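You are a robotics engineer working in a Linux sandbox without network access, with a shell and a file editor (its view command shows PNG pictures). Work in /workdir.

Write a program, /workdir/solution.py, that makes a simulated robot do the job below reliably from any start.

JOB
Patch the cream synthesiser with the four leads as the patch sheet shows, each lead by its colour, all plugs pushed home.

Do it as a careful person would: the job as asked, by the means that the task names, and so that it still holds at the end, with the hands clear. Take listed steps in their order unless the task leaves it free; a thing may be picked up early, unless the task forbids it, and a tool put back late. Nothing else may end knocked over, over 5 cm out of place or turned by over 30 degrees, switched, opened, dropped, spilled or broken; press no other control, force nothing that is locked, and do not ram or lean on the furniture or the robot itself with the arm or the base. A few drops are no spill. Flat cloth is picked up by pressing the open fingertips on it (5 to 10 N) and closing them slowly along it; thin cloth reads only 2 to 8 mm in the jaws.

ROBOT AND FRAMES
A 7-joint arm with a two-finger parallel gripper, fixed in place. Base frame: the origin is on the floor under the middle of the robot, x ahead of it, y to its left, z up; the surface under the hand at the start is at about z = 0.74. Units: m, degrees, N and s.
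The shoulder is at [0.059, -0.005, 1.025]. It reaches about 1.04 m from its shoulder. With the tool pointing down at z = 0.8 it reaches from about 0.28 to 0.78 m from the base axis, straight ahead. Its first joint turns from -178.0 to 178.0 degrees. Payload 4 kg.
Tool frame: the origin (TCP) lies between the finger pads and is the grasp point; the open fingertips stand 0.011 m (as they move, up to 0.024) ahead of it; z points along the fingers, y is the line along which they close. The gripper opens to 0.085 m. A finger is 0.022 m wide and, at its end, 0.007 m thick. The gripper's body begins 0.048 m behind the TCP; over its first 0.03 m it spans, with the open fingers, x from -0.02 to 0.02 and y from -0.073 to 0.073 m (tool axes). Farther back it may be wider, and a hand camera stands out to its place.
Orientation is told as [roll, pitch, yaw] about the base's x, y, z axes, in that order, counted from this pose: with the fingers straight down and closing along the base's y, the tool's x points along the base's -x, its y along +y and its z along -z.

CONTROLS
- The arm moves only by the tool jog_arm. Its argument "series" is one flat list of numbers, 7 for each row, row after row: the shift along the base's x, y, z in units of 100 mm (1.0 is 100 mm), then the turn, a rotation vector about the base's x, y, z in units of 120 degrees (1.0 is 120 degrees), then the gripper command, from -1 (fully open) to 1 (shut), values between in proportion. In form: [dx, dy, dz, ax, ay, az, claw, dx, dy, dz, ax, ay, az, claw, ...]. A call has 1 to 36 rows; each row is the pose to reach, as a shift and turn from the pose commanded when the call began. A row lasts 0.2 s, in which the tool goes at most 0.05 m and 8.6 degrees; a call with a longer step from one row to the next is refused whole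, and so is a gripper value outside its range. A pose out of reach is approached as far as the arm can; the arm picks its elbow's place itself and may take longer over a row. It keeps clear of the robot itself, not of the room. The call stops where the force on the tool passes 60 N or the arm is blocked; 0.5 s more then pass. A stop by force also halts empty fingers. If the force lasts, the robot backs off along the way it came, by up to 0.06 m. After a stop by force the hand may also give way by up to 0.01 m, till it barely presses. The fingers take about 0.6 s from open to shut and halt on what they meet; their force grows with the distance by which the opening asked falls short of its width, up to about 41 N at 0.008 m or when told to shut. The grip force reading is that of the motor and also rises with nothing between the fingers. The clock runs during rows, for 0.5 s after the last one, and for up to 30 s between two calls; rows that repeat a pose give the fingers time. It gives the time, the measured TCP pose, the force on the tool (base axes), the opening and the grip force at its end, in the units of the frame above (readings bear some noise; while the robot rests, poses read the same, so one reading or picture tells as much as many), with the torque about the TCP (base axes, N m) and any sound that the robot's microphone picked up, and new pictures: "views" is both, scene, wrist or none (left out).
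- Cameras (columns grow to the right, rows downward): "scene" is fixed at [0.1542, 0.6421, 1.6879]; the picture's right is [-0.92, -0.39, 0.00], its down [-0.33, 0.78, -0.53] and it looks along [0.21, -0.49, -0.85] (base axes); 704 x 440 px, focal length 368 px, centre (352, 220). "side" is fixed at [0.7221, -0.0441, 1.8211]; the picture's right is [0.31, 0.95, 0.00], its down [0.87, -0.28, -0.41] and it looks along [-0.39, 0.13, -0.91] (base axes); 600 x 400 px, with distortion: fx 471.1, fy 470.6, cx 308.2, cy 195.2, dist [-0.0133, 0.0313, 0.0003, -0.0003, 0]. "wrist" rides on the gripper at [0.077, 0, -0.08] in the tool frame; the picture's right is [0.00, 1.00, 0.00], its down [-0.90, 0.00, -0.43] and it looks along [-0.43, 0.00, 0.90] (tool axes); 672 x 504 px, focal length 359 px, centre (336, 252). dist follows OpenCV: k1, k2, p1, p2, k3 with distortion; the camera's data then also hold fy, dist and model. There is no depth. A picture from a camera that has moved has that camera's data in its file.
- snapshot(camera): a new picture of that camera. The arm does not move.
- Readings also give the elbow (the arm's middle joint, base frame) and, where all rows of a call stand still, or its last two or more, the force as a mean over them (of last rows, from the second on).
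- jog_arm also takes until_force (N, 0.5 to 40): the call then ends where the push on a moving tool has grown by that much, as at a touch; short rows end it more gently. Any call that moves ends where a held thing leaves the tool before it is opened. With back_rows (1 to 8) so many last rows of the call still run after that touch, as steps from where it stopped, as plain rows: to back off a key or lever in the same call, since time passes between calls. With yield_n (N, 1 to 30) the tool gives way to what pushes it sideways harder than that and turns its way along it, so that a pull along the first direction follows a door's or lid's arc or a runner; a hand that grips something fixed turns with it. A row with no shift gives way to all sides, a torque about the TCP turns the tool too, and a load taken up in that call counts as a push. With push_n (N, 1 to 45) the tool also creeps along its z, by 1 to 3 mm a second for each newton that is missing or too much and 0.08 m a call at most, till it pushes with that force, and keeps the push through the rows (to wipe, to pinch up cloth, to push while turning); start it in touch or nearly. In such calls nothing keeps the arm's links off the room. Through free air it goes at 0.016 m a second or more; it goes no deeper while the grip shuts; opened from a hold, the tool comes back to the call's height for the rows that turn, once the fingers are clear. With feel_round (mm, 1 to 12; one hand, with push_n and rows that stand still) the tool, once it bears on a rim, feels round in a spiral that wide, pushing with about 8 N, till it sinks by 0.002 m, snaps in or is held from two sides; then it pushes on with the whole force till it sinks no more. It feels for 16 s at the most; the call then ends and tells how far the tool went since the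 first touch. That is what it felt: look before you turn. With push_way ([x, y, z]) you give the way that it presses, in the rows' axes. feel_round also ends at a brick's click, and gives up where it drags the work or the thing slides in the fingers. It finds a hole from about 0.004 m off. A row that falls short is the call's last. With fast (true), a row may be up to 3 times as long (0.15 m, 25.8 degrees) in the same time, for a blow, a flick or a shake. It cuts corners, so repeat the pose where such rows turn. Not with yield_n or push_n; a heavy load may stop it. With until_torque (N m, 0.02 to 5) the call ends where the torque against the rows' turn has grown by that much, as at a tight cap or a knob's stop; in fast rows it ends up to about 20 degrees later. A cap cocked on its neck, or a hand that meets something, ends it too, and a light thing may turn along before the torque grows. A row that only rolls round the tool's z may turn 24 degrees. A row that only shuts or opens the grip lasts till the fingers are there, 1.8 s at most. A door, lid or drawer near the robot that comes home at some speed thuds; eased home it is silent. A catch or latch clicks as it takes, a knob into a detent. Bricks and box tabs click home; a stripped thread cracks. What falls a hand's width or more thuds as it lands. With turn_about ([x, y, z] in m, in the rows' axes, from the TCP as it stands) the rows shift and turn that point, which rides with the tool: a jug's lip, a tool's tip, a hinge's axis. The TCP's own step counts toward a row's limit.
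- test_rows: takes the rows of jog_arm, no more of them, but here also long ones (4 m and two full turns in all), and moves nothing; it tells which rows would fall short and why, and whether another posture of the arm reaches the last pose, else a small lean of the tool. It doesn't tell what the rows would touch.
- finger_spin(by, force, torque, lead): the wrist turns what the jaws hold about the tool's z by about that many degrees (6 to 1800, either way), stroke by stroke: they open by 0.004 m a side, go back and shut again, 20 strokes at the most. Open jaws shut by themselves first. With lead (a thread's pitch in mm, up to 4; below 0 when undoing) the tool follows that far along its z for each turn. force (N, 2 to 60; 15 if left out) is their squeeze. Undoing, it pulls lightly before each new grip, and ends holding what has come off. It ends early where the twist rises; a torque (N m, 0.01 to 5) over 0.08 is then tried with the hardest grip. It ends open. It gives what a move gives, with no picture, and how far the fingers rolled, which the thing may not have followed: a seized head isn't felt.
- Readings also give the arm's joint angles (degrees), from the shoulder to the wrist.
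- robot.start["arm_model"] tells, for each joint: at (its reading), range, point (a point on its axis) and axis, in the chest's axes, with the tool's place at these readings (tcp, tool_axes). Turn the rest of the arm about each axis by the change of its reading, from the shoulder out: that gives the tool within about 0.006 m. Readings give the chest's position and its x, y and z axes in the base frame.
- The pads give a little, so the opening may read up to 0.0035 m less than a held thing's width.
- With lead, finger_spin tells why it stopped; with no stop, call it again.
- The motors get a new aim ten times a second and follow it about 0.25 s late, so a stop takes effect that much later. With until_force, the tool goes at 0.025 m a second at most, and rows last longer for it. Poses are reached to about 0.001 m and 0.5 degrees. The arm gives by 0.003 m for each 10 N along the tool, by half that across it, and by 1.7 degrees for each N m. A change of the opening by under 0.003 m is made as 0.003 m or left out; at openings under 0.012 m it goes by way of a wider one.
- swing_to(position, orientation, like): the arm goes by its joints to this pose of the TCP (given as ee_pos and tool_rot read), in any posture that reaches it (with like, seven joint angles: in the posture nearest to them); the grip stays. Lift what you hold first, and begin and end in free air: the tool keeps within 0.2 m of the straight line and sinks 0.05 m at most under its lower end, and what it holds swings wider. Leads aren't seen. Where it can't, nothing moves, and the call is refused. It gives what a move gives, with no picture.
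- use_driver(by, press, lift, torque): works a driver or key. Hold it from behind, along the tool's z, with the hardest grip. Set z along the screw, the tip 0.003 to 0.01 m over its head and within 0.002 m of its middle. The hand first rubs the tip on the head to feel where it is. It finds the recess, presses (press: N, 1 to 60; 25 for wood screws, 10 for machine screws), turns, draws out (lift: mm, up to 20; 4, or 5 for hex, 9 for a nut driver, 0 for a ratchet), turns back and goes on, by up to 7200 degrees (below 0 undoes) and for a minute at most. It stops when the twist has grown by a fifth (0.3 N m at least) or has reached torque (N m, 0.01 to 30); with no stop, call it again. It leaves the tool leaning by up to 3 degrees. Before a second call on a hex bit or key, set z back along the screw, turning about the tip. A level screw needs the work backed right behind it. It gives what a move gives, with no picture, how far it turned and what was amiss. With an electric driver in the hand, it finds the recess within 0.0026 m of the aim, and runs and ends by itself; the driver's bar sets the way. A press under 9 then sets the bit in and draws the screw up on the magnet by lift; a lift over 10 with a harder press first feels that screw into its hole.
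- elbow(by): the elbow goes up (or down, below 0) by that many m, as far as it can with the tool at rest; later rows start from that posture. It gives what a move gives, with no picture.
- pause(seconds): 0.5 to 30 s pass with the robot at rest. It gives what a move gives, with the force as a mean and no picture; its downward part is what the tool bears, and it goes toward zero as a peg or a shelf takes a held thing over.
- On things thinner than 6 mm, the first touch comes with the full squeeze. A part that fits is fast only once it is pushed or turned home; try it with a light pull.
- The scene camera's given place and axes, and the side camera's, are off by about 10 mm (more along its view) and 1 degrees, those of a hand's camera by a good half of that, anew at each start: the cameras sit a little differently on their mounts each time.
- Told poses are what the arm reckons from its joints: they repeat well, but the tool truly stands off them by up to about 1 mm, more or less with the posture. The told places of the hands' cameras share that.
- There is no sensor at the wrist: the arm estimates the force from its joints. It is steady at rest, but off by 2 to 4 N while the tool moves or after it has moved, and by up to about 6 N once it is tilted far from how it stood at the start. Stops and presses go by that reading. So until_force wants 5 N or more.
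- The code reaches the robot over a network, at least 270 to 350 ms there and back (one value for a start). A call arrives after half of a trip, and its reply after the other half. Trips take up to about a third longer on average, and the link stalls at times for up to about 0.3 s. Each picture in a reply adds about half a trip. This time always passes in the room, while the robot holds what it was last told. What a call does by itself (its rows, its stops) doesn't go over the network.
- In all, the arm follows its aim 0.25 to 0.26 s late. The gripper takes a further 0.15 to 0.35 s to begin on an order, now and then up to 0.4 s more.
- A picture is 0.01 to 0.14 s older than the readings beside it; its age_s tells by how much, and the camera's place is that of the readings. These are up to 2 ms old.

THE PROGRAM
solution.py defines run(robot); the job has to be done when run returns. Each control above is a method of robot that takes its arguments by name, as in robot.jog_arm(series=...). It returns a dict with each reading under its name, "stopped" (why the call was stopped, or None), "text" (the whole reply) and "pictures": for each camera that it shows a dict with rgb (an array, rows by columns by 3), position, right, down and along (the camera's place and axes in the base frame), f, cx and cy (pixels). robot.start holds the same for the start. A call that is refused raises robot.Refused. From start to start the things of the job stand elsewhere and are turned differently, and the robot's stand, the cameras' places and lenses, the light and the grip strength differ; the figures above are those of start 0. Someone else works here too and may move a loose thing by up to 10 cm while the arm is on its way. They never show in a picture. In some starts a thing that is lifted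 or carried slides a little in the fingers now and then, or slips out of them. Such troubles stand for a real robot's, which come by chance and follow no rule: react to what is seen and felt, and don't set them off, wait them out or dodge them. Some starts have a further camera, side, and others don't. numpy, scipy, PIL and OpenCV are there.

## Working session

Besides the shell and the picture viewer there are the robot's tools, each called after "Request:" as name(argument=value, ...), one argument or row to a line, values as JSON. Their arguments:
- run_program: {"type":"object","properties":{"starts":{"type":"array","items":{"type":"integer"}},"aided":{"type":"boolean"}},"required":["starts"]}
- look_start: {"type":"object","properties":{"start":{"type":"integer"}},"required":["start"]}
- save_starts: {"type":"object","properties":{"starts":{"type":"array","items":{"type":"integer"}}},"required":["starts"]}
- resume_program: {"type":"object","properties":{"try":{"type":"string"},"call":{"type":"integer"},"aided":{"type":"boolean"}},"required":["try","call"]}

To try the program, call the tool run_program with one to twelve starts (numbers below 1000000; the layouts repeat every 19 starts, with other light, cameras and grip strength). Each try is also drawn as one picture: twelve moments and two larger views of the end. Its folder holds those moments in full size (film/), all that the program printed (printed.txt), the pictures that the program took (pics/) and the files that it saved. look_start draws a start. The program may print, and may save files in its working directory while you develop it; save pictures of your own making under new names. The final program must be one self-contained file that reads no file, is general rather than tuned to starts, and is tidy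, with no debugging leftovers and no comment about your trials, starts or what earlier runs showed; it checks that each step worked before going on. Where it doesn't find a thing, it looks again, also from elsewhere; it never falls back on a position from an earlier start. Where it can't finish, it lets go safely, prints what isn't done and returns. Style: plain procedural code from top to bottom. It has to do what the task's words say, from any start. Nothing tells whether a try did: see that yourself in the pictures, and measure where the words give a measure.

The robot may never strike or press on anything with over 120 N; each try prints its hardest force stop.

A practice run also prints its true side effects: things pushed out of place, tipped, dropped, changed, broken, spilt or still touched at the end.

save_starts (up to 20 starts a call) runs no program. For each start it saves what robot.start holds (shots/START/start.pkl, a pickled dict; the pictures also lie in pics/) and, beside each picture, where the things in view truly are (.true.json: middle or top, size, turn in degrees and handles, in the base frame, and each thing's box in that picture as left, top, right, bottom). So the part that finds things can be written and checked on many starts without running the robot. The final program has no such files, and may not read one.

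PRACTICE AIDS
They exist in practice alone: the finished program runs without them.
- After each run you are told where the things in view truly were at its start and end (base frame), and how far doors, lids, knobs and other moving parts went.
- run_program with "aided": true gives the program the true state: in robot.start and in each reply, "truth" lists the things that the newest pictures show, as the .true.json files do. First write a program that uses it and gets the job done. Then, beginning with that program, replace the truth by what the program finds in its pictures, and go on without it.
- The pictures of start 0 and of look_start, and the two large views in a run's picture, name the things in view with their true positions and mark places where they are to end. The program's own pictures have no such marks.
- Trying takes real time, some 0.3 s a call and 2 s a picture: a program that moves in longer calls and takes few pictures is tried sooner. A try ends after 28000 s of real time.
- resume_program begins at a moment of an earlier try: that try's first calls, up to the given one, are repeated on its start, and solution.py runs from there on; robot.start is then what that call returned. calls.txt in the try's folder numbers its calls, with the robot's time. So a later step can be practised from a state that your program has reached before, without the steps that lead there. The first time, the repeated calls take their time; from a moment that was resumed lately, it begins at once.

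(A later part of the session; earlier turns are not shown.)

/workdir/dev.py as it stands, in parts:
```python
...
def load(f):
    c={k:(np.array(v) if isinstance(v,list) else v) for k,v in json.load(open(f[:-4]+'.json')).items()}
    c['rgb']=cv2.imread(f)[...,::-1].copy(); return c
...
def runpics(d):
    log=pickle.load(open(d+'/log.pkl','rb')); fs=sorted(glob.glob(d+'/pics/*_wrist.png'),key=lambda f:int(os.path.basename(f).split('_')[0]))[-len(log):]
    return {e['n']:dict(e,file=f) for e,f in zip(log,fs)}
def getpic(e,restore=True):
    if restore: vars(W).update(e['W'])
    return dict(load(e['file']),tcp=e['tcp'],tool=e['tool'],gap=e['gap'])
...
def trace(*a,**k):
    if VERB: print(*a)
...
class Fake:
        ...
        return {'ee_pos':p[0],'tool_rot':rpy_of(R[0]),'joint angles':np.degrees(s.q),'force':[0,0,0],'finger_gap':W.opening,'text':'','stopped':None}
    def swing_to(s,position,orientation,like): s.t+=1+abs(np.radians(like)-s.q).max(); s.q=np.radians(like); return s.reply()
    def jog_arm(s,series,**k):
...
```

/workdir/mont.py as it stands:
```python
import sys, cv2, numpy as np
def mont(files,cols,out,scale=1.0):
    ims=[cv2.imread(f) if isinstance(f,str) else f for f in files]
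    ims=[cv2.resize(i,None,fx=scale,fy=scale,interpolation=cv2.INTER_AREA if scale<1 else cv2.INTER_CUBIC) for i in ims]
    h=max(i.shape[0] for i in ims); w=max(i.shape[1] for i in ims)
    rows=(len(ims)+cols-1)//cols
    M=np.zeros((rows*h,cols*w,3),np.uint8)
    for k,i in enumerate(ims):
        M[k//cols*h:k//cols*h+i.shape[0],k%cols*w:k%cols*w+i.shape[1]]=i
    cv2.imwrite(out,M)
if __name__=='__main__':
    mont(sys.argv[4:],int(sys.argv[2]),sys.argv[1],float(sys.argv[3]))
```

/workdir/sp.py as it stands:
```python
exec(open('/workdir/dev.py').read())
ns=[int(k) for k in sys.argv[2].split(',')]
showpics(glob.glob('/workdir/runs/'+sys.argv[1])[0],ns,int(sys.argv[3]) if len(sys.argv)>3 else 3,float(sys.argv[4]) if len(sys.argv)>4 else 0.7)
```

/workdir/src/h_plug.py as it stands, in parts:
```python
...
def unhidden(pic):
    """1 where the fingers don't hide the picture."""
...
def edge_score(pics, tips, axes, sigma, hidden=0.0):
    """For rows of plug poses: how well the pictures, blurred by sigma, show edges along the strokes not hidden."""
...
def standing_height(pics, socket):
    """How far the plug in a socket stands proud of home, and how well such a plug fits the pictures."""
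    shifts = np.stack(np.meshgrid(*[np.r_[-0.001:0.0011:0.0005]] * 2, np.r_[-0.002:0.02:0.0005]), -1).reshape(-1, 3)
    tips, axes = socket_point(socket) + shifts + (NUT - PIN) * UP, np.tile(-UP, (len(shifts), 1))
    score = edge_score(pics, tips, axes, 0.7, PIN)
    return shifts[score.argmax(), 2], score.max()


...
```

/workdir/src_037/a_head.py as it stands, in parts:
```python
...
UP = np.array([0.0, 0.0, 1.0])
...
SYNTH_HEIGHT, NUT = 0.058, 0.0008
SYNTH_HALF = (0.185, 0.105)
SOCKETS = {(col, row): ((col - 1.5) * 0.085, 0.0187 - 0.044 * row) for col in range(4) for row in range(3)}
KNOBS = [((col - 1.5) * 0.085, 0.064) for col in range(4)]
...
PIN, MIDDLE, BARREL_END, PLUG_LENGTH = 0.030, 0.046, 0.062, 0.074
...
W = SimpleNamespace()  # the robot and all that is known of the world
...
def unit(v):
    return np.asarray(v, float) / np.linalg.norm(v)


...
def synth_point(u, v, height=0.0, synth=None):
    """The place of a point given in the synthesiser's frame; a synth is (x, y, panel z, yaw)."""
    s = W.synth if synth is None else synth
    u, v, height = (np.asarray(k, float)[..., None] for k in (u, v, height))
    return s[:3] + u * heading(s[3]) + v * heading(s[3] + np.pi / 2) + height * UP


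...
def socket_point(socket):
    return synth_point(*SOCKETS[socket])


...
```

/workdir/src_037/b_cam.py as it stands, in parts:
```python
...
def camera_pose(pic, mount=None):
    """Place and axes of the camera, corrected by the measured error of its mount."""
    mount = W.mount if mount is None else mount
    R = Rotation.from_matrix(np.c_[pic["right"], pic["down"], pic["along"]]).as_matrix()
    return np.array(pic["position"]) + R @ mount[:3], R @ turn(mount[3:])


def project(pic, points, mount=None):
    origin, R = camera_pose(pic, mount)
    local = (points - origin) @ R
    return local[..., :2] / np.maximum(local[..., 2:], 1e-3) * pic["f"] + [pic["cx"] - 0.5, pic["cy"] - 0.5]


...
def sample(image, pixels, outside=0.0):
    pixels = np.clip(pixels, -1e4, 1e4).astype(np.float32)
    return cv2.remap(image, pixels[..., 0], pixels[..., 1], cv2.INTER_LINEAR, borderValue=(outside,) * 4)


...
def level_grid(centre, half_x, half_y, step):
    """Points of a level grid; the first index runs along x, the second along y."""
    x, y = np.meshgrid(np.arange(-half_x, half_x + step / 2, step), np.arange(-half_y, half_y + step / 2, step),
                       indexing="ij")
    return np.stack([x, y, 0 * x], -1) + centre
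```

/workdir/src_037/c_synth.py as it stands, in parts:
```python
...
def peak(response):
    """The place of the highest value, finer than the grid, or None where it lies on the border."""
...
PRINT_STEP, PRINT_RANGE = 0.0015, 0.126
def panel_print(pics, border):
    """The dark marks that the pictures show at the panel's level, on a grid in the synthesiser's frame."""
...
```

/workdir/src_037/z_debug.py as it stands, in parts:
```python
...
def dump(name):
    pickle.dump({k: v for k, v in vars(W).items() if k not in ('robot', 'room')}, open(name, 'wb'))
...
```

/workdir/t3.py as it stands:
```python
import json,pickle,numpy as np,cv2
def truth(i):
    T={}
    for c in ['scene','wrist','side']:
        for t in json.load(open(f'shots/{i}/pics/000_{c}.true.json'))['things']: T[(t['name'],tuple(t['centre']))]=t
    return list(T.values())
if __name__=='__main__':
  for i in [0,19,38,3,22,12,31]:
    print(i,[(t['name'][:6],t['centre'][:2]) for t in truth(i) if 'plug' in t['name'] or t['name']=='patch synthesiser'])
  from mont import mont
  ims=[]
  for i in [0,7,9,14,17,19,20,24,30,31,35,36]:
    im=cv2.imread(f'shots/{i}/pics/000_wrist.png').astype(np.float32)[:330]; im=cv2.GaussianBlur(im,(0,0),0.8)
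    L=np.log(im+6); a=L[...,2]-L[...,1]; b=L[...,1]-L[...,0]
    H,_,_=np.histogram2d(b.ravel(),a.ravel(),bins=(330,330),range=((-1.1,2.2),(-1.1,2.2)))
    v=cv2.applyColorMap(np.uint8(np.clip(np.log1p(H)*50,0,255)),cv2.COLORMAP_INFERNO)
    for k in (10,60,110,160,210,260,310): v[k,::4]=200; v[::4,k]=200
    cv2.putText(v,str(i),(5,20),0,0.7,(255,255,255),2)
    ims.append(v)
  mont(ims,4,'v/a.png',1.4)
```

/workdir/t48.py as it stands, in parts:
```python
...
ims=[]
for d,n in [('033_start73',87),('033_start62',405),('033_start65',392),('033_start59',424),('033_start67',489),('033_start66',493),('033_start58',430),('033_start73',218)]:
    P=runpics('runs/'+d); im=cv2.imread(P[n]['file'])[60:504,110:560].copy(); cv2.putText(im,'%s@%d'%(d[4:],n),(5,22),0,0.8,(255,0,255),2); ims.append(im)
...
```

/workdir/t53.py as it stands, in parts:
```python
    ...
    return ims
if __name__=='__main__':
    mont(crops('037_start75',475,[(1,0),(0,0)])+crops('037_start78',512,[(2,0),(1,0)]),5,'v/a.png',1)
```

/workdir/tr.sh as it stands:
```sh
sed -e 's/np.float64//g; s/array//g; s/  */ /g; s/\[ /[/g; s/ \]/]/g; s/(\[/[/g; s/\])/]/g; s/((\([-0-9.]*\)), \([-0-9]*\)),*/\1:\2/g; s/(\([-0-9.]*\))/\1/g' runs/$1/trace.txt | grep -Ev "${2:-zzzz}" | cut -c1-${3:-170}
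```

View /workdir/v/a.png

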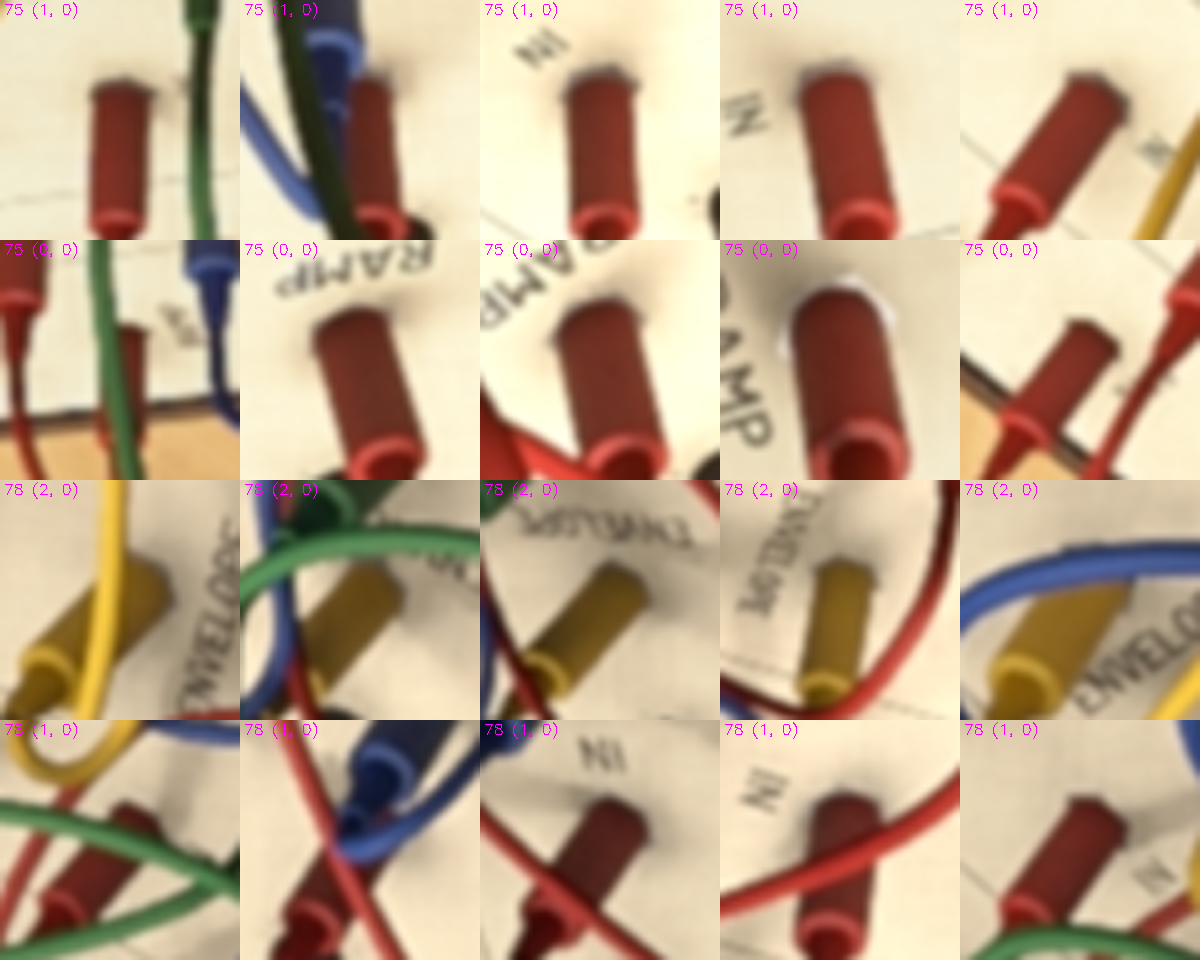

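```bash
cd /workdir; cat > t54.py <<'E'
exec(open('dev.py').read())
import gzip
cases=[]
for d in sorted(glob.glob('runs/029_*')+glob.glob('runs/033_*')+glob.glob('runs/037_*')):
    T=[l.split() for l in open(d+'/trace.txt') if ' inspect ' in l]
    S=pickle.load(gzip.open(sorted(glob.glob(d+'/W*.pkl.gz'))[0])); P=runpics(d)
    for t in T[-1:]:
        n,k=int(t[0]),int(t[3]); ns=[m for m in sorted(P) if m<=n][-k:]
        pics=[getpic(P[m]) for m in ns]; st=P[ns[-1]]['W']
        later=[m for m in sorted(P) if m>n]
        if later: st=dict(st,synth=P[later[0]]['W']['synth'])
        cases.append((d[5:],pics,dict(st,print=S['print'],arm=S['arm'])))
pickle.dump(cases,open('/tmp/insp.pkl','wb')); print(len(cases))
E
python3 t54.py; cat > t55.py <<'E'
exec(open('dev.py').read())
cases=pickle.load(open('/tmp/insp.pkl','rb'))
def print_offsets(pic, radius=0.06):
    n=4
    image=panel_print([pic], n*PRINT_STEP)
    grid=level_grid(np.zeros(3),*SYNTH_HALF,PRINT_STEP)[...,:2]
    flat=(abs(grid[...,0])<0.168)&(abs(grid[...,1])<0.1)
    for place,r in [(SOCKETS[s],0.013) for s in W.seated]+[(k,0.022) for k in KNOBS]:
        flat&=np.linalg.norm(grid-place,axis=2)>r
    out={}
    for s in W.seated:
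        w=(W.print*flat*np.exp(-((grid-SOCKETS[s])**2).sum(2)/(2*radius**2))).astype(np.float32)
        score=cv2.matchTemplate(image,w,cv2.TM_CCORR); at=peak(score)
        out[s]=(None if at is None else (at-n)*PRINT_STEP, score.max()/(w*W.print).sum())
    return out
def height2(pics,offs,s,lat=0.00025):
    shifts=np.stack(np.meshgrid(*[np.r_[-1,0,1]*lat]*2,np.r_[-0.002:0.008:0.00025]),-1).reshape(-1,3)
    tips,axes=socket_point(s)+shifts+(NUT-PIN)*UP,np.tile(-UP,(len(shifts),1))
    moved=[dict(p,position=p['position']-(synth_point(*o[s][0])-W.synth[:3]),unhidden=unhidden(p)) for p,o in zip(pics,offs) if o[s][0] is not None and o[s][1]>0.15]
    if not moved: return np.nan,0,0
    score=edge_score(moved,tips,axes,0.7,PIN)
    return shifts[score.argmax(),2],score.max(),len(moved)
if __name__=='__main__':
    A=[];B=[]
    for name,pics,st in cases:
        vars(W).update(st); offs=[print_offsets(p) for p in pics]
        old=[standing_height(pics,s)[0]*1000 for s in W.seated]; new=[height2(pics,offs,s) for s in W.seated]
        A+=old; B+=[h[0]*1000 for h in new]
        print(name,len(pics),' '.join('%d%d:%.1f/%.2f(%d)'%(*s,o,h[0]*1000,h[2]) for s,o,h in zip(W.seated,old,new)) if name[-2:] in('75','78') or max(h[0] for h in new)>0.0006 else '')
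    print(np.mean(A),np.std(A),np.nanmean(B),np.nanstd(B),np.unique(np.round(B,2),return_counts=True))
E
python3 t55.py | grep -v ' [0-9] $'
```

```text
36
029_start43 4 32:-1.0/-0.75(4) 20:-0.5/-1.00(4) 30:0.5/0.25(4) 11:-1.0/-1.00(4) 00:-1.0/-0.75(4) 21:-0.5/-0.75(4) 12:-1.0/-0.75(4) 10:1.0/0.75(4)
029_start44 5 30:1.0/-1.00(5) 11:0.0/-0.75(5) 00:-0.5/0.75(5) 10:1.5/1.00(5) 32:-0.5/-1.00(5) 20:-0.5/-1.25(5) 21:0.0/-0.75(5) 12:-0.5/-0.75(5)
029_start54 4 30:2.5/0.50(4) 11:1.5/-0.75(4) 00:1.0/1.00(4) 10:0.0/-1.00(4) 32:-0.5/-1.00(4) 20:0.5/-1.25(4) 21:0.5/-0.75(4) 12:2.0/2.00(4)
029_start56 4 30:0.0/-1.00(4) 11:-0.5/-0.75(4) 00:-1.0/-1.25(3) 10:0.5/1.00(4) 32:-1.0/-1.00(4) 20:-1.0/-1.25(4) 21:-1.0/-1.00(4) 12:0.5/0.25(4)
029_start57 5 30:0.5/0.25(5) 11:0.5/-0.75(5) 32:-0.5/-0.75(5) 20:0.5/-1.00(5) 00:0.0/1.25(5) 10:1.5/1.00(5) 21:0.5/0.00(5) 12:0.5/-1.00(5)
033_start58 5 00:2.5/-1.00(3) 10:2.5/1.00(5) 30:0.0/-0.75(5) 11:0.5/-0.75(5) 32:0.0/-1.00(5) 20:0.0/-1.00(5) 21:0.0/-1.00(5) 12:0.5/-0.50(5)
033_start59 4 30:1.0/-1.00(4) 11:1.0/0.75(4) 32:-0.5/-1.00(4) 20:-0.5/-1.25(4) 00:0.0/-0.75(4) 10:1.5/1.00(4) 21:0.5/-0.75(4) 12:-0.5/-1.00(4)
033_start60 5 30:1.0/-0.75(5) 11:-0.5/-0.50(5) 32:-0.5/-1.00(5) 20:-0.5/-1.00(5) 00:-0.5/1.00(5) 10:-0.5/-0.75(5) 21:-0.5/-0.75(5) 12:-0.5/-0.75(5)
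033_start61 4 30:0.0/0.50(4) 11:-0.5/-1.00(4) 32:-1.0/-1.25(4) 20:-0.5/-1.00(4) 00:0.0/-1.00(4) 10:-0.5/1.00(4) 21:-1.0/-1.00(4) 12:0.0/-1.00(4)
033_start65 4 30:-0.5/0.75(4) 32:-0.5/-1.00(4) 20:0.0/-1.00(4) 00:-1.0/-1.00(3) 10:0.5/-1.00(4) 21:-0.5/-1.00(4) 12:0.5/-0.75(4) 11:0.5/0.00(4)
033_start67 4 30:1.5/0.75(4) 11:0.0/-0.75(4) 32:-0.5/-1.00(4) 20:-0.5/-1.00(4) 21:0.0/-0.75(4) 12:-0.5/-1.00(4) 00:-0.5/-1.00(3) 10:-0.5/-1.00(4)
033_start74 4 30:-0.5/-0.75(4) 11:0.0/-1.00(4) 00:0.5/-1.00(4) 10:2.0/1.00(4) 21:-0.5/-1.00(4) 12:-0.5/-1.00(4) 20:0.0/-1.00(4) 32:-0.5/-0.75(4)
037_start75 5 30:0.0/-0.75(5) 11:-0.5/-1.00(5) 00:-0.5/-0.50(4) 10:1.5/1.00(5) 32:-0.5/-0.75(5) 20:-0.5/-1.00(5) 21:-0.5/-0.75(5) 12:-0.5/-0.75(5)
037_start76 5 30:1.0/-0.50(5) 32:-0.5/-0.75(5) 20:0.0/-1.00(5) 00:-0.5/-1.00(4) 10:1.5/1.25(5) 21:-0.5/-1.00(5) 12:0.0/-0.75(5) 11:1.5/1.00(5)
037_start77 4 00:1.5/-1.25(4) 10:1.5/0.75(4) 30:0.5/0.50(4) 11:0.0/-0.75(4) 32:1.5/1.75(4) 20:0.0/-0.75(4) 21:-0.5/-0.75(4) 12:1.0/0.50(4)
037_start78 5 30:2.0/-0.50(5) 11:1.0/-0.50(5) 32:0.5/-0.75(5) 20:1.0/-0.25(5) 00:0.5/-1.00(5) 10:2.0/1.00(5) 21:0.0/-1.25(5) 12:1.5/-0.75(5)
037_start82 5 30:0.0/-1.00(5) 11:-0.5/-1.00(5) 00:-0.5/0.75(5) 10:-0.5/-0.75(5) 32:-0.5/-1.00(5) 20:-0.5/-1.00(5) 21:-0.5/0.25(5) 12:-0.5/-0.75(5)
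037_start85 5 30:0.5/-1.25(5) 32:0.5/-1.00(5) 20:0.0/-0.75(5) 00:0.0/-1.00(4) 10:0.0/-1.00(5) 21:0.5/1.00(5) 12:1.5/-0.75(5) 11:-1.0/-0.75(5)
0.022648083623693385 0.8329093200272846 -0.676829268292683 0.6136894044517947 (array([-1.25, -1.  , -0.75, -0.5 , -0.25,  0.  ,  0.25,  0.5 ,  0.75,  1.  ,  1.25,  1.75,  2.  ]), array([ 20, 129,  83,  13,   3,   3,   5,   7,   7,  13,   2,   1,   1]))
```

```bash
cd /workdir; cat > t56.py <<'E'
exec(open('t55.py').read().split("if __name__")[0])
H=np.r_[-0.006:0.05:0.00025]; ANG=np.radians(np.r_[-40:41:10])
def unwrap(p,s,o):
    base=socket_point(s)+synth_point(*o)-W.synth[:3]+NUT*UP
    t=unit((camera_pose(p)[0]-base)*[1,1,0]); side=np.cross(UP,t)
    r=np.interp(H,[0,0.032],[0.00695,0.0062])[:,None,None]
    pts=base+H[:,None,None]*UP+r*(np.cos(ANG)[:,None]*t+np.sin(ANG)[:,None]*side)
    px=project(p,pts); return sample(p['rgb'].astype(np.float32),px), sample(unhidden(p),px).min()
D=[]
for name,pics,st in cases:
    vars(W).update(st); offs=[print_offsets(p) for p in pics]
    for s in W.seated:
        U=[]
        for p,o in zip(pics,offs):
            if o[s][0] is not None and o[s][1]>0.15:
                u,ok=unwrap(p,s,o[s][0])
                if ok>0.5: U.append(u)
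        D.append((name,s,W.seated[s],U))
pickle.dump(D,open('/tmp/unw.pkl','wb'))
sel=[d for d in D if d[0][-2:] in ('75','78','77')]
im=np.concatenate([np.concatenate(d[3]+[np.zeros((len(H),3,3))],1) for d in sel],1)[::-1]
im=cv2.resize((255*(im[...,::-1]/255)**0.7).astype(np.uint8),None,fx=1.4,fy=3)
for h in (0,0.032): y=int((len(H)-1-(h-H[0])/0.00025)*3); im[y,::3]=(255,0,255)
cv2.imwrite('v/a.png',im); print([(d[0][-2:],d[1]) for d in sel])
E
python3 t56.py
```

```text
[('75', (3, 0)), ('75', (1, 1)), ('75', (0, 0)), ('75', (1, 0)), ('75', (3, 2)), ('75', (2, 0)), ('75', (2, 1)), ('75', (1, 2)), ('77', (0, 0)), ('77', (1, 0)), ('77', (3, 0)), ('77', (1, 1)), ('77', (3, 2)), ('77', (2, 0)), ('77', (2, 1)), ('77', (1, 2)), ('78', (3, 0)), ('78', (1, 1)), ('78', (3, 2)), ('78', (2, 0)), ('78', (0, 0)), ('78', (1, 0)), ('78', (2, 1)), ('78', (1, 2))]
```

View /workdir/v/a.png

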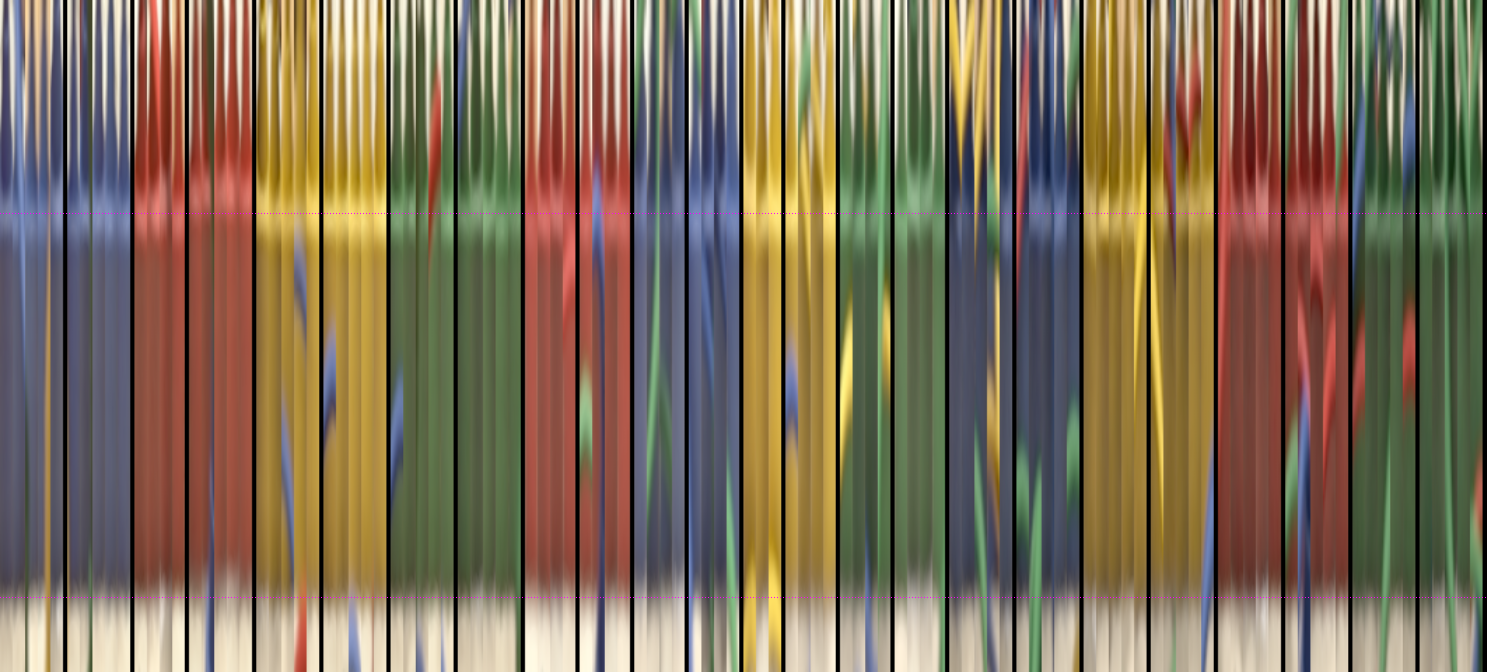

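```bash
cd /workdir; cat > t57.py <<'E'
exec(open('dev.py').read())
D=pickle.load(open('/tmp/unw.pkl','rb')); H=np.r_[-0.006:0.05:0.00025]
def est(U,mode):
    tot=[]
    for u in U:
        g=np.log(u.mean(2)+10)
        k=9
        lo,hi=g-np.roll(g,k,0),g-np.roll(g,-k,0)
        if mode==0: r=np.minimum(lo,hi)
        elif mode==1: r=(lo+hi)/2
        elif mode==2: r=np.roll(g,-4,0)-np.roll(g,4,0)
        elif mode==3: r=np.minimum(lo,hi)/2+(lo+hi)/4
        r=np.tanh(r/0.5)
        tot.append(r.mean(1))
    t=np.mean(tot,0); w=(H>0.029)&(H<0.04)
    return (H[w][t[w].argmax()]-0.032)*1000,t[w].max()
for mode in range(4):
    E=[(est(d[3],mode),d[0][-2:],d[1],d[2],len(d[3])) for d in D if d[3]]
    h=np.array([e[0][0] for e in E]); med=np.median(h)
    print(mode,len(E),'med',med,dict(zip(*[k.tolist() for k in np.unique((h-med).round(2),return_counts=True)])),'minq',np.sort([e[0][1] for e in E])[:4].round(2))
    print('   ',[(e[1],e[2],e[3][0],round(float(e[0][0]-med),2),round(float(e[0][1]),2),e[4]) for e in E if abs(e[0][0]-med)>0.6 or (e[1],e[2]) in(('75',(1,0)),('78',(2,0)))][:14])
E
python3 t57.py
```

```text
0 287 med -0.24999999999996553 {-0.75: 2, -0.5: 4, -0.25: 44, 0.0: 128, 0.25: 80, 0.5: 16, 0.75: 8, 1.0: 2, 1.25: 2, 1.75: 1} minq [-0.18 -0.16 -0.16 -0.09]
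    [('43', (3, 0), 'b', 0.75, 0.27, 3), ('46', (1, 2), 'g', 0.75, 0.02, 4), ('52', (1, 0), 'r', 1.25, 0.36, 4), ('54', (3, 0), 'b', 1.0, 0.38, 2), ('56', (1, 2), 'g', 0.75, -0.09, 4), ('57', (3, 0), 'b', -0.75, -0.08, 5), ('65', (3, 0), 'b', 0.75, 0.08, 3), ('65', (1, 1), 'b', 1.25, 0.37, 4), ('67', (3, 0), 'b', -0.75, 0.14, 3), ('73', (3, 0), 'b', 0.75, 0.45, 2), ('73', (0, 0), 'r', 0.75, 0.66, 3), ('75', (1, 0), 'r', 1.75, 0.42, 5), ('77', (1, 2), 'g', 1.0, 0.12, 4), ('78', (2, 0), 'y', 0.75, 0.31, 5)]
1 287 med -0.24999999999996553 {-0.75: 1, -0.5: 7, -0.25: 45, 0.0: 129, 0.25: 75, 0.5: 16, 0.75: 4, 1.0: 6, 1.25: 2, 2.0: 1, 4.75: 1} minq [0.14 0.16 0.18 0.19]
    [('48', (2, 0), 'y', -0.75, 0.4, 4), ('50', (1, 0), 'r', 1.0, 0.38, 4), ('52', (1, 0), 'r', 1.25, 0.51, 4), ('54', (3, 0), 'b', 1.0, 0.56, 2), ('56', (1, 0), 'r', 0.75, 0.46, 4), ('65', (3, 0), 'b', 1.0, 0.38, 3), ('65', (1, 1), 'b', 1.25, 0.54, 4), ('66', (1, 0), 'r', 0.75, 0.5, 5), ('73', (0, 0), 'r', 1.0, 0.75, 3), ('75', (1, 0), 'r', 2.0, 0.52, 5), ('76', (3, 0), 'b', 4.75, 0.16, 5), ('78', (2, 0), 'y', 1.0, 0.46, 5), ('79', (1, 0), 'r', 0.75, 0.4, 5), ('80', (1, 1), 'b', 0.75, 0.46, 4)]
2 287 med -1.749999999999967 {-0.5: 20, -0.25: 103, 0.0: 106, 0.25: 37, 0.5: 7, 0.75: 3, 1.0: 3, 1.75: 1, 6.5: 1, 7.75: 1, 8.0: 1, 8.75: 2, 9.0: 1, 9.5: 1} minq [0.17 0.18 0.22 0.26]
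    [('45', (3, 2), 'y', 7.75, 0.44, 4), ('48', (2, 0), 'y', 8.75, 0.45, 4), ('51', (1, 0), 'r', 8.0, 0.28, 5), ('52', (1, 0), 'r', 1.0, 0.58, 4), ('57', (3, 0), 'b', 9.5, 0.17, 5), ('65', (3, 0), 'b', 0.75, 0.45, 3), ('65', (1, 1), 'b', 1.0, 0.58, 4), ('66', (2, 0), 'y', 8.75, 0.3, 5), ('66', (1, 0), 'r', 0.75, 0.57, 5), ('73', (0, 0), 'r', 1.0, 0.74, 3), ('75', (1, 0), 'r', 1.75, 0.52, 5), ('76', (1, 0), 'r', 9.0, 0.18, 5), ('76', (1, 1), 'b', 6.5, 0.27, 5), ('78', (2, 0), 'y', 0.5, 0.48, 5)]
3 287 med -0.24999999999996553 {-0.75: 3, -0.5: 1, -0.25: 40, 0.0: 142, 0.25: 70, 0.5: 15, 0.75: 7, 1.0: 5, 1.25: 2, 2.0: 1, 4.75: 1} minq [-0.02  0.    0.02  0.05]
    [('46', (1, 2), 'g', 0.75, 0.2, 4), ('48', (2, 0), 'y', -0.75, 0.23, 4), ('50', (1, 0), 'r', 0.75, 0.23, 4), ('52', (1, 0), 'r', 1.25, 0.44, 4), ('54', (3, 0), 'b', 1.0, 0.47, 2), ('56', (1, 2), 'g', 0.75, 0.05, 4), ('57', (3, 0), 'b', -0.75, 0.02, 5), ('65', (3, 0), 'b', 1.0, 0.23, 3), ('65', (1, 1), 'b', 1.25, 0.46, 4), ('66', (1, 0), 'r', 0.75, 0.34, 5), ('67', (3, 0), 'b', -0.75, 0.28, 3), ('73', (3, 0), 'b', 0.75, 0.52, 2), ('73', (0, 0), 'r', 1.0, 0.71, 3), ('75', (1, 0), 'r', 2.0, 0.47, 5)]
```

```bash
cd /workdir; cat > t58.py <<'E'
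exec(open('t57.py').read().split('for mode in range')[0])
M={(d[0],d[1]):est(d[3],0)[0]+0.25 for d in D if d[3]}
z5=[]
for d in sorted(glob.glob('runs/029_*')+glob.glob('runs/033_*')):
    L=pickle.load(open(d+'/log.pkl','rb')); hist={}
    ev=[l.split() for l in open(d+'/trace.txt')]
    for e in L:
        if not e['truth'] or e['W'].get('synth') is None: continue
        W.synth=e['W']['synth']
        for s in e['W']['seated']:
            for t in e['truth']:
                if 'patch plug' in t['name'] and t.get('tilt',90)<8 and np.linalg.norm(np.array(t['centre'][:2])-socket_point(s)[:2])<0.008:
                    h=hist.setdefault(s,[])
                    if not h or h[-1][1]!=t['centre'][2]: h.append((e['n'],t['centre'][2]))
    for s,h in hist.items():
        m=M.get((d[5:],s),np.nan)
        if h[-1][1]>0.8055:
            pu=[t for t in ev if len(t)>2 and t[2]=='pushed' and int(t[0])<=h[0][0]][-1]
            print(d[5:],s,round(m,2),[(n,round(z*1000-800)) for n,z in h][:6],' '.join(pu[-5:]),[t[2]+'@'+t[0] for t in ev if len(t)>2 and t[2] in('SNAG','TAUT','TRAPPED') and h[-1][0]-25<=int(t[0])<=h[-1][0]])
        else: z5.append(m)
print(np.unique(np.round(z5,2),return_counts=True))
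E
python3 t58.py
```

```text
029_start48 (1, 0) 0.0 [(645, 6)] -0.0295] [ 1.8 -2.7 13.3] []
029_start51 (0, 0) 0.5 [(240, 6)] -0.0009 -0.0291] [-1.5 1.9 21.4] []
029_start52 (1, 0) 1.25 [(464, 6)] -0.0004 -0.0302] [-4. -2.1 25.9] []
029_start54 (1, 0) -0.25 [(213, 5), (445, 6)] 0.0002 -0.0293] [-1.7 -0.2 18.9] []
029_start54 (2, 1) 0.0 [(350, 5), (436, 6)] 0.0013 -0.0307] [-2.2 -1.5 11.7] []
029_start57 (3, 0) -0.75 [(111, 5), (495, 6)] -0.0303] [ 1.2 2. 20.5] []
029_start57 (1, 1) 0.25 [(186, 5), (650, 6)] 0.0001 -0.0313] [-2.7 -1.4 20.7] ['SNAG@650']
033_start65 (3, 0) 0.75 [(80, 5), (456, 6), (481, 5), (511, 6)] -0.002 -0.0313] [-3.1 -2.5 20.8] ['SNAG@511']
033_start65 (1, 1) 1.25 [(741, 6)] -0.0022 -0.0317] [-5. -5.3 19.5] []
033_start67 (3, 0) -0.75 [(65, 5), (134, 6), (352, 5), (431, 6)] -0.0299] [ 0.5 -2.3 22.4] ['TAUT@431']
033_start73 (0, 0) 0.75 [(182, 6)] -0.0005 -0.0242] [-10.7 -1.5 25.7] []
(array([-0.5 , -0.25,  0.  ,  0.25,  0.5 ,  0.75,  1.  ]), array([ 2, 24, 85, 54, 10,  4,  1]))
```

```bash
cd /workdir; X=' (offset|holes|wires|gripped|slid|aim|hold|again|leant|entered|TEXT|known|inspect) '; sh tr.sh 037_start84 "$X" 150 | awk '$1>=375'; for a in '76 480 545' '85 255 330' '86 465 520'; do set -- $a; echo == $1; sh tr.sh 037_start$1 "$X" 150 | awk -v a=$2 -v b=$3 '$1>=a && $1<=b'; done; python3 sp.py 037_start84 385,420,430,450,478,494,532,543,586,607,627,707 4 0.55
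```

```text
404 943 survey blue [([0.6081, 0.021 , 0.7718], [0.29, -0.71, -0.64], 0.7)]
404 943 plan 1.512 (55, False, 25, 0.046) 0.024 False (1, 1) [15. 34. 7. 104. 23. 26. -116.]
420 979 TAUT [-4.2 4. -6.5]
421 981 corner 0.0036 [0.185 0.105] 18 0.0 True [1.1 -0.7 1.5]
430 993 TAUT [3.7 -16.1 -3.1]
440 1006 TAUT [-6.5 4.6 -12.3]
441 1008 corner 0.0036 [0.185 0.105] 18 0.0 True [1.2 -2.3 0.6]
450 1023 TAUT [3.2 -10.5 -5.7]
452 1025 GIVEUP 0.0139
469 1065 SNAG [-0.0002 0.0001 0.1649]
478 1090 MOVED 0.5212229 True [0.0104 -0.0059 0. 0.0748]
484 1104 survey blue [([0.6149, 0.112 , 0.8368], [0.21, 0.55, -0.81], 0.68)]
484 1104 plan 2.3699 (55, False, 25, 0.046) 0.024 False (1, 1) [5. 50. -3. 54. -7. 87. 43.]
494 1125 GIVEUP 0.0139
517 1179 survey blue [([0.64 , 0.102, 0.815], [0.5 , 0.33, -0.8], 0.64)]
517 1179 plan 2.1363 (55, False, 10, 0.046) 0.024 False (1, 1) [7. 45. 2. 66. -8. 69. 22.]
532 1208 TAUT [-4. 4.9 -5.8]
533 1210 corner 0.0159 [0.185 0.105] 17 0.0 True [1.3 0.6 0.1]
543 1221 GIVEUP 0.0139
566 1273 survey blue [([0.6439, 0.0932, 0.8157], [0.35, 0.23, -0.91], 0.64)]
566 1273 plan 2.7546 (55, False, 25, 0.046) 0.024 False (1, 1) [3. 58. -4. 41. -5. 94. 6.]
586 1315 TAUT [3.7 -8.7 -0.5]
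597 1328 TAUT [-5.8 4. -12.6]
598 1330 corner -0.0332 [0.185 0.105] 18 0.0 True [1.2 0.4 -0.6]
607 1339 TAUT [7.3 -14.9 -4.]
609 1341 GIVEUP 0.0031
627 1377 MOVED 0.5454938 True [0.0109 -0.0054 0. 0.078]
631 1387 survey blue [([0.5819, 0.1357, 0.8108], [-0.97, 0.13, -0.22], 0.63)]
631 1387 plan 6.5011 (15, True, 0, 0.046) 0.024 True None [13. 41. -2. 77. 0. 65. -22.]
635 1401 NOPICK True 0.0232
646 1426 survey blue [([0.5823, 0.136 , 0.8116], [-0.97, 0.14, -0.21], 0.64)]
646 1426 plan 6.6504 (0, False, 0, 0.046) 0.024 True None [15. 33. -4. 95. 12. 42. 146.]
654 1455 BLOCKED [-0.0009 0.001 0.013] [0.8 1.3 5.1]
656 1460 NOPICK False 0.0232
679 1517 survey blue [([0.5738, 0.1176, 0.8051], [-1. , 0.1 , 0.02], 0.7)]
679 1517 plan 7.0488 (np.int6413, True) 0.024 True None [16. 47. 4. 58. -3. 75. -80.]
695 1557 carried True 0.0031
707 1587 MOVED 0.5133453 True [-0.011 -0.0081 0. -0.0853]
722 1618 survey blue [([0.5344, 0.0984, 0.8314], [0.54, 0.73, -0.41], 0.74)]
722 1618 plan 3.6441 (60, False, 70, 0.046) 0.024 False (1, 1) [-23. 47. -1. 96. -56. 76. 58.]
733 1649 NOPICK False 0.0239
756 1697 survey blue [([0.5466, 0.1067, 0.8337], [0.43, 0.71, -0.56], 0.74)]
756 1697 plan 4.999 (60, False, -45, 0.046) 0.024 False (1, 1) [-13. 20. -21. 130. 44. -7. 43.]
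780 1748 REGRIP 0.0139 [-0.1 0.3 0.]
785 1756 pushed False [8.2:9 7.4:13 6.5:17 5.7:21 4.4:24] [0.0002 -0.0003 -0.0266] [-2.3 -4.1 24.2]
790 1763 shifted 0.067 0.0133 [0.4 0.1 -0.6]
794 1768 shifted 0.072 0.0071 [0.5 0.5 0.9]
799 1776 pushed True [16.1:20 16.0:26 15.9:32 4.5:18] [0.0013 0.0002 -0.0264] [-6.7 -2.9 22.2]
802 1780 stays 0.0 0.60667336
823 1839 swingforce [12.4 14.4 14.7 16.8 17.1]
== 76
493 1120 survey blue [([0.3438, -0.2537, 0.7473], [-0.7 , -0.72, -0.03], 0.65)]
493 1120 plan 1.8113 (50, False, 0, 0.046) 0.024 False (1, 1) [1. 48. 16. 104. 32. 62. -146.]
507 1152 TAUT [2. 6.4 -6.2]
508 1154 corner 0.0115 [0.185 0.105] 17 0.0 True [1.8 4. -2.7]
514 1163 TAUT [6.8 -8.2 -11.3]
521 1174 corner 0.0115 [0.185 0.105] 17 0.0 False [0.2 2.8 -2.]
532 1188 MOVED 0.3177515 False [-0.0088 0.0025 0. -0.0524]
542 1203 REGRIP 0.014 [-0.7 -1.5 2.9]
== 85
255 574 carried True 0.0136
276 610 corner 0.0089 [-0.185 0.105] 8 0.5 False [-1.2 0.5 -6.7]
283 623 TAUT [9.6 18. -6.6]
289 633 corner -0.0009 [-0.185 0.105] 6 0.5 False [-1.1 -0.6 -0.6]
298 646 GIVEUP 0.0
320 695 survey red [([0.4958, 0.14 , 0.8056], [-0.63, -0.77, -0.03], 0.83), ([0.5493, 0.2505, 0.802], [-0.15, -0.67, 0.73], 0.64)]
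320 695 plan 5.0521 (-30, False, -10, 0.046) 0.024 True (1, 0) [32. 55. 5. 50. 2. 92. -138.]
324 712 NOPICK True 0.0228
== 86
484 1079 TAUT [2.9 -8.5 -2.3]
493 1092 corner -0.0201 [0.185 -0.105] 18 0.0 False [3.6 -0.3 -2.8]
514 1125 pushed False [10.8:12 10.4:18 8.1:20 5.2:20 -1.1:13 -4.5:14] [-0.0004 0.0017 -0.0355] [-3.8 -1.5 17.5]
519 1132 shifted 0.067 0.0067 [-2.6 -1.4 0.8]
```

View /workdir/v/a.png

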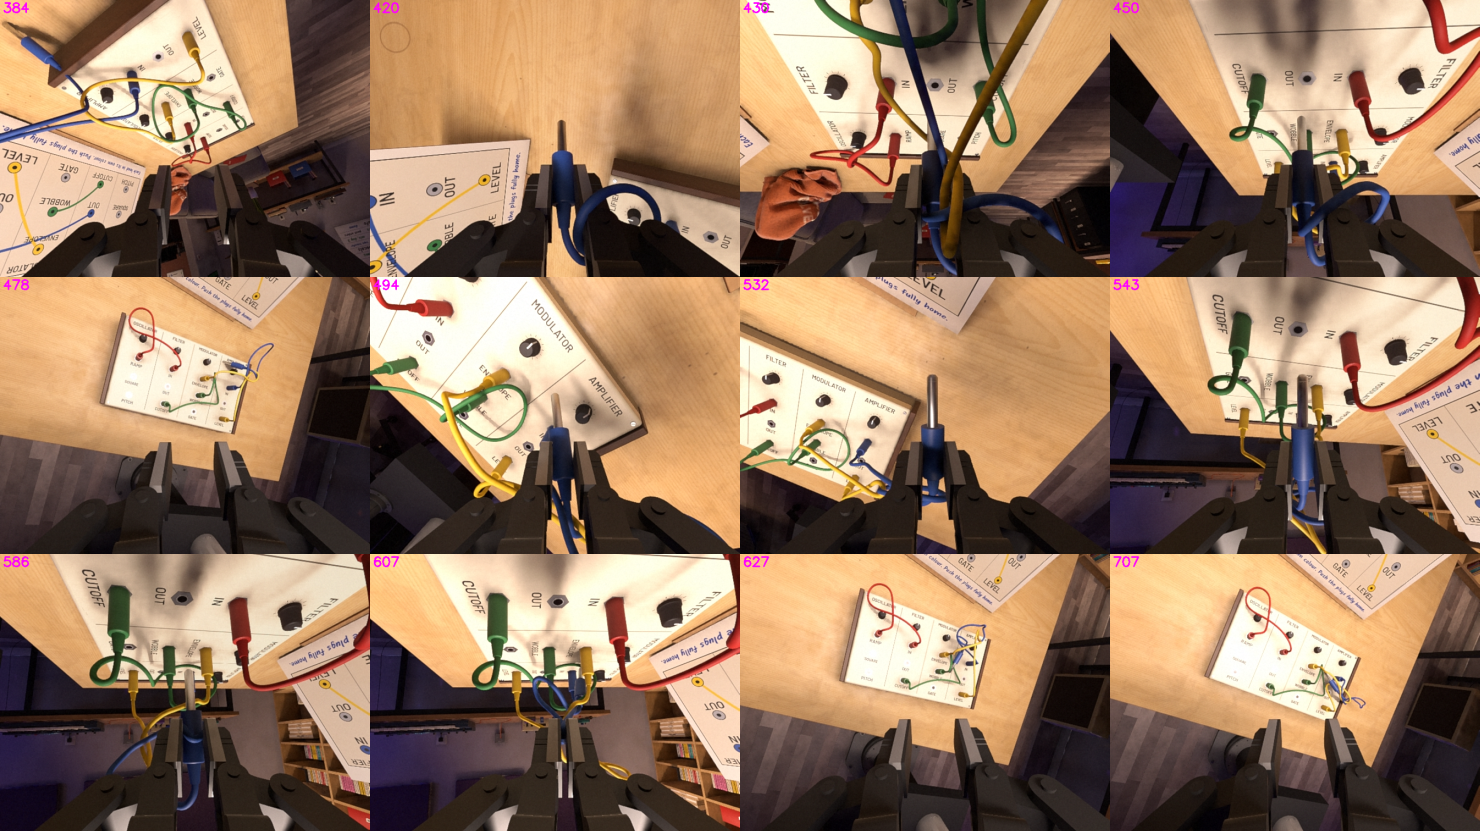

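```bash
cd /workdir; for d in runs/029_* runs/033_* runs/037_*; do sh tr.sh ${d:5} zzz 150 | grep -B2 NOPLAN | grep -E 'survey|NOPLAN' | tr '\n' ' ' | sed "s/^/${d:5} /" | cut -c1-330 | grep NOPLAN; done; cat > t59.py <<'E'
exec(open('dev.py').read())
ims=[]
for d,ns in [('037_start76',(36,97)),('037_start84',(36,81)),('037_start85',(36,82)),('033_start66',(36,80))]:
    P=runpics('runs/'+d)
    T=[int(l.split()[0]) for l in open('runs/'+d+'/trace.txt') if ' survey ' in l][:2]; w=[int(l.split()[0]) for l in open('runs/'+d+'/trace.txt') if ' wires ' in l][0]
    for n in (T[0],w,T[1]):
        im=cv2.imread(P[max(k for k in P if k<=n)]['file']); cv2.putText(im,'%s@%d'%(d[4:],n),(5,22),0,0.8,(255,0,255),2); ims.append(im)
mont(ims,3,'v/a.png',0.62)
E
python3 t59.py
```

```text
029_start46 290 648 survey yellow [] 290 648 NOPLAN 582 1283 survey yellow [] 582 1283 NOPLAN 679 1464 survey yellow [] 679 1464 NOPLAN 774 1639 survey yellow [] 774 1639 NOPLAN 
029_start53 473 1147 survey yellow [] 473 1147 NOPLAN 
033_start65 91 218 survey blue [([0.4602, -0.0467, 0.7468], [-0.94, -0.34, -0.02], 0.78)] 91 218 NOPLAN 5.7674 
033_start66 80 189 survey blue [([0.3401, -0.0942, 0.7481], [-0.99, -0.16, -0.03], 0.82)] 84 201 NOPLAN None 409 929 survey blue [([0.3398, -0.0935, 0.7473], [-0.98, -0.19, -0.04], 0.7)] 414 939 NOPLAN None 
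033_start72 73 180 survey blue [([0.437 , -0.2003, 0.7477], [-0.91, -0.42, -0.01], 0.84)] 73 180 NOPLAN 5.8174 
033_start74 165 395 survey yellow [([0.4289, -0.1589, 0.7472], [-0.59, -0.81, 0.01], 0.84)] 165 395 NOPLAN 5.0337 
037_start76 97 234 survey blue [([0.301 , -0.1357, 0.7478], [-0.97, -0.22, -0.06], 0.66)] 101 247 NOPLAN None 
037_start84 81 189 survey blue [([0.4793, -0.0387, 0.7468], [-0.96, -0.29, -0.01], 0.76)] 81 189 NOPLAN 6.0237 
037_start85 78 178 survey blue [([0.3413, -0.0943, 0.7474], [-0.99, -0.16, -0.02], 0.72)] 82 192 NOPLAN None 
```

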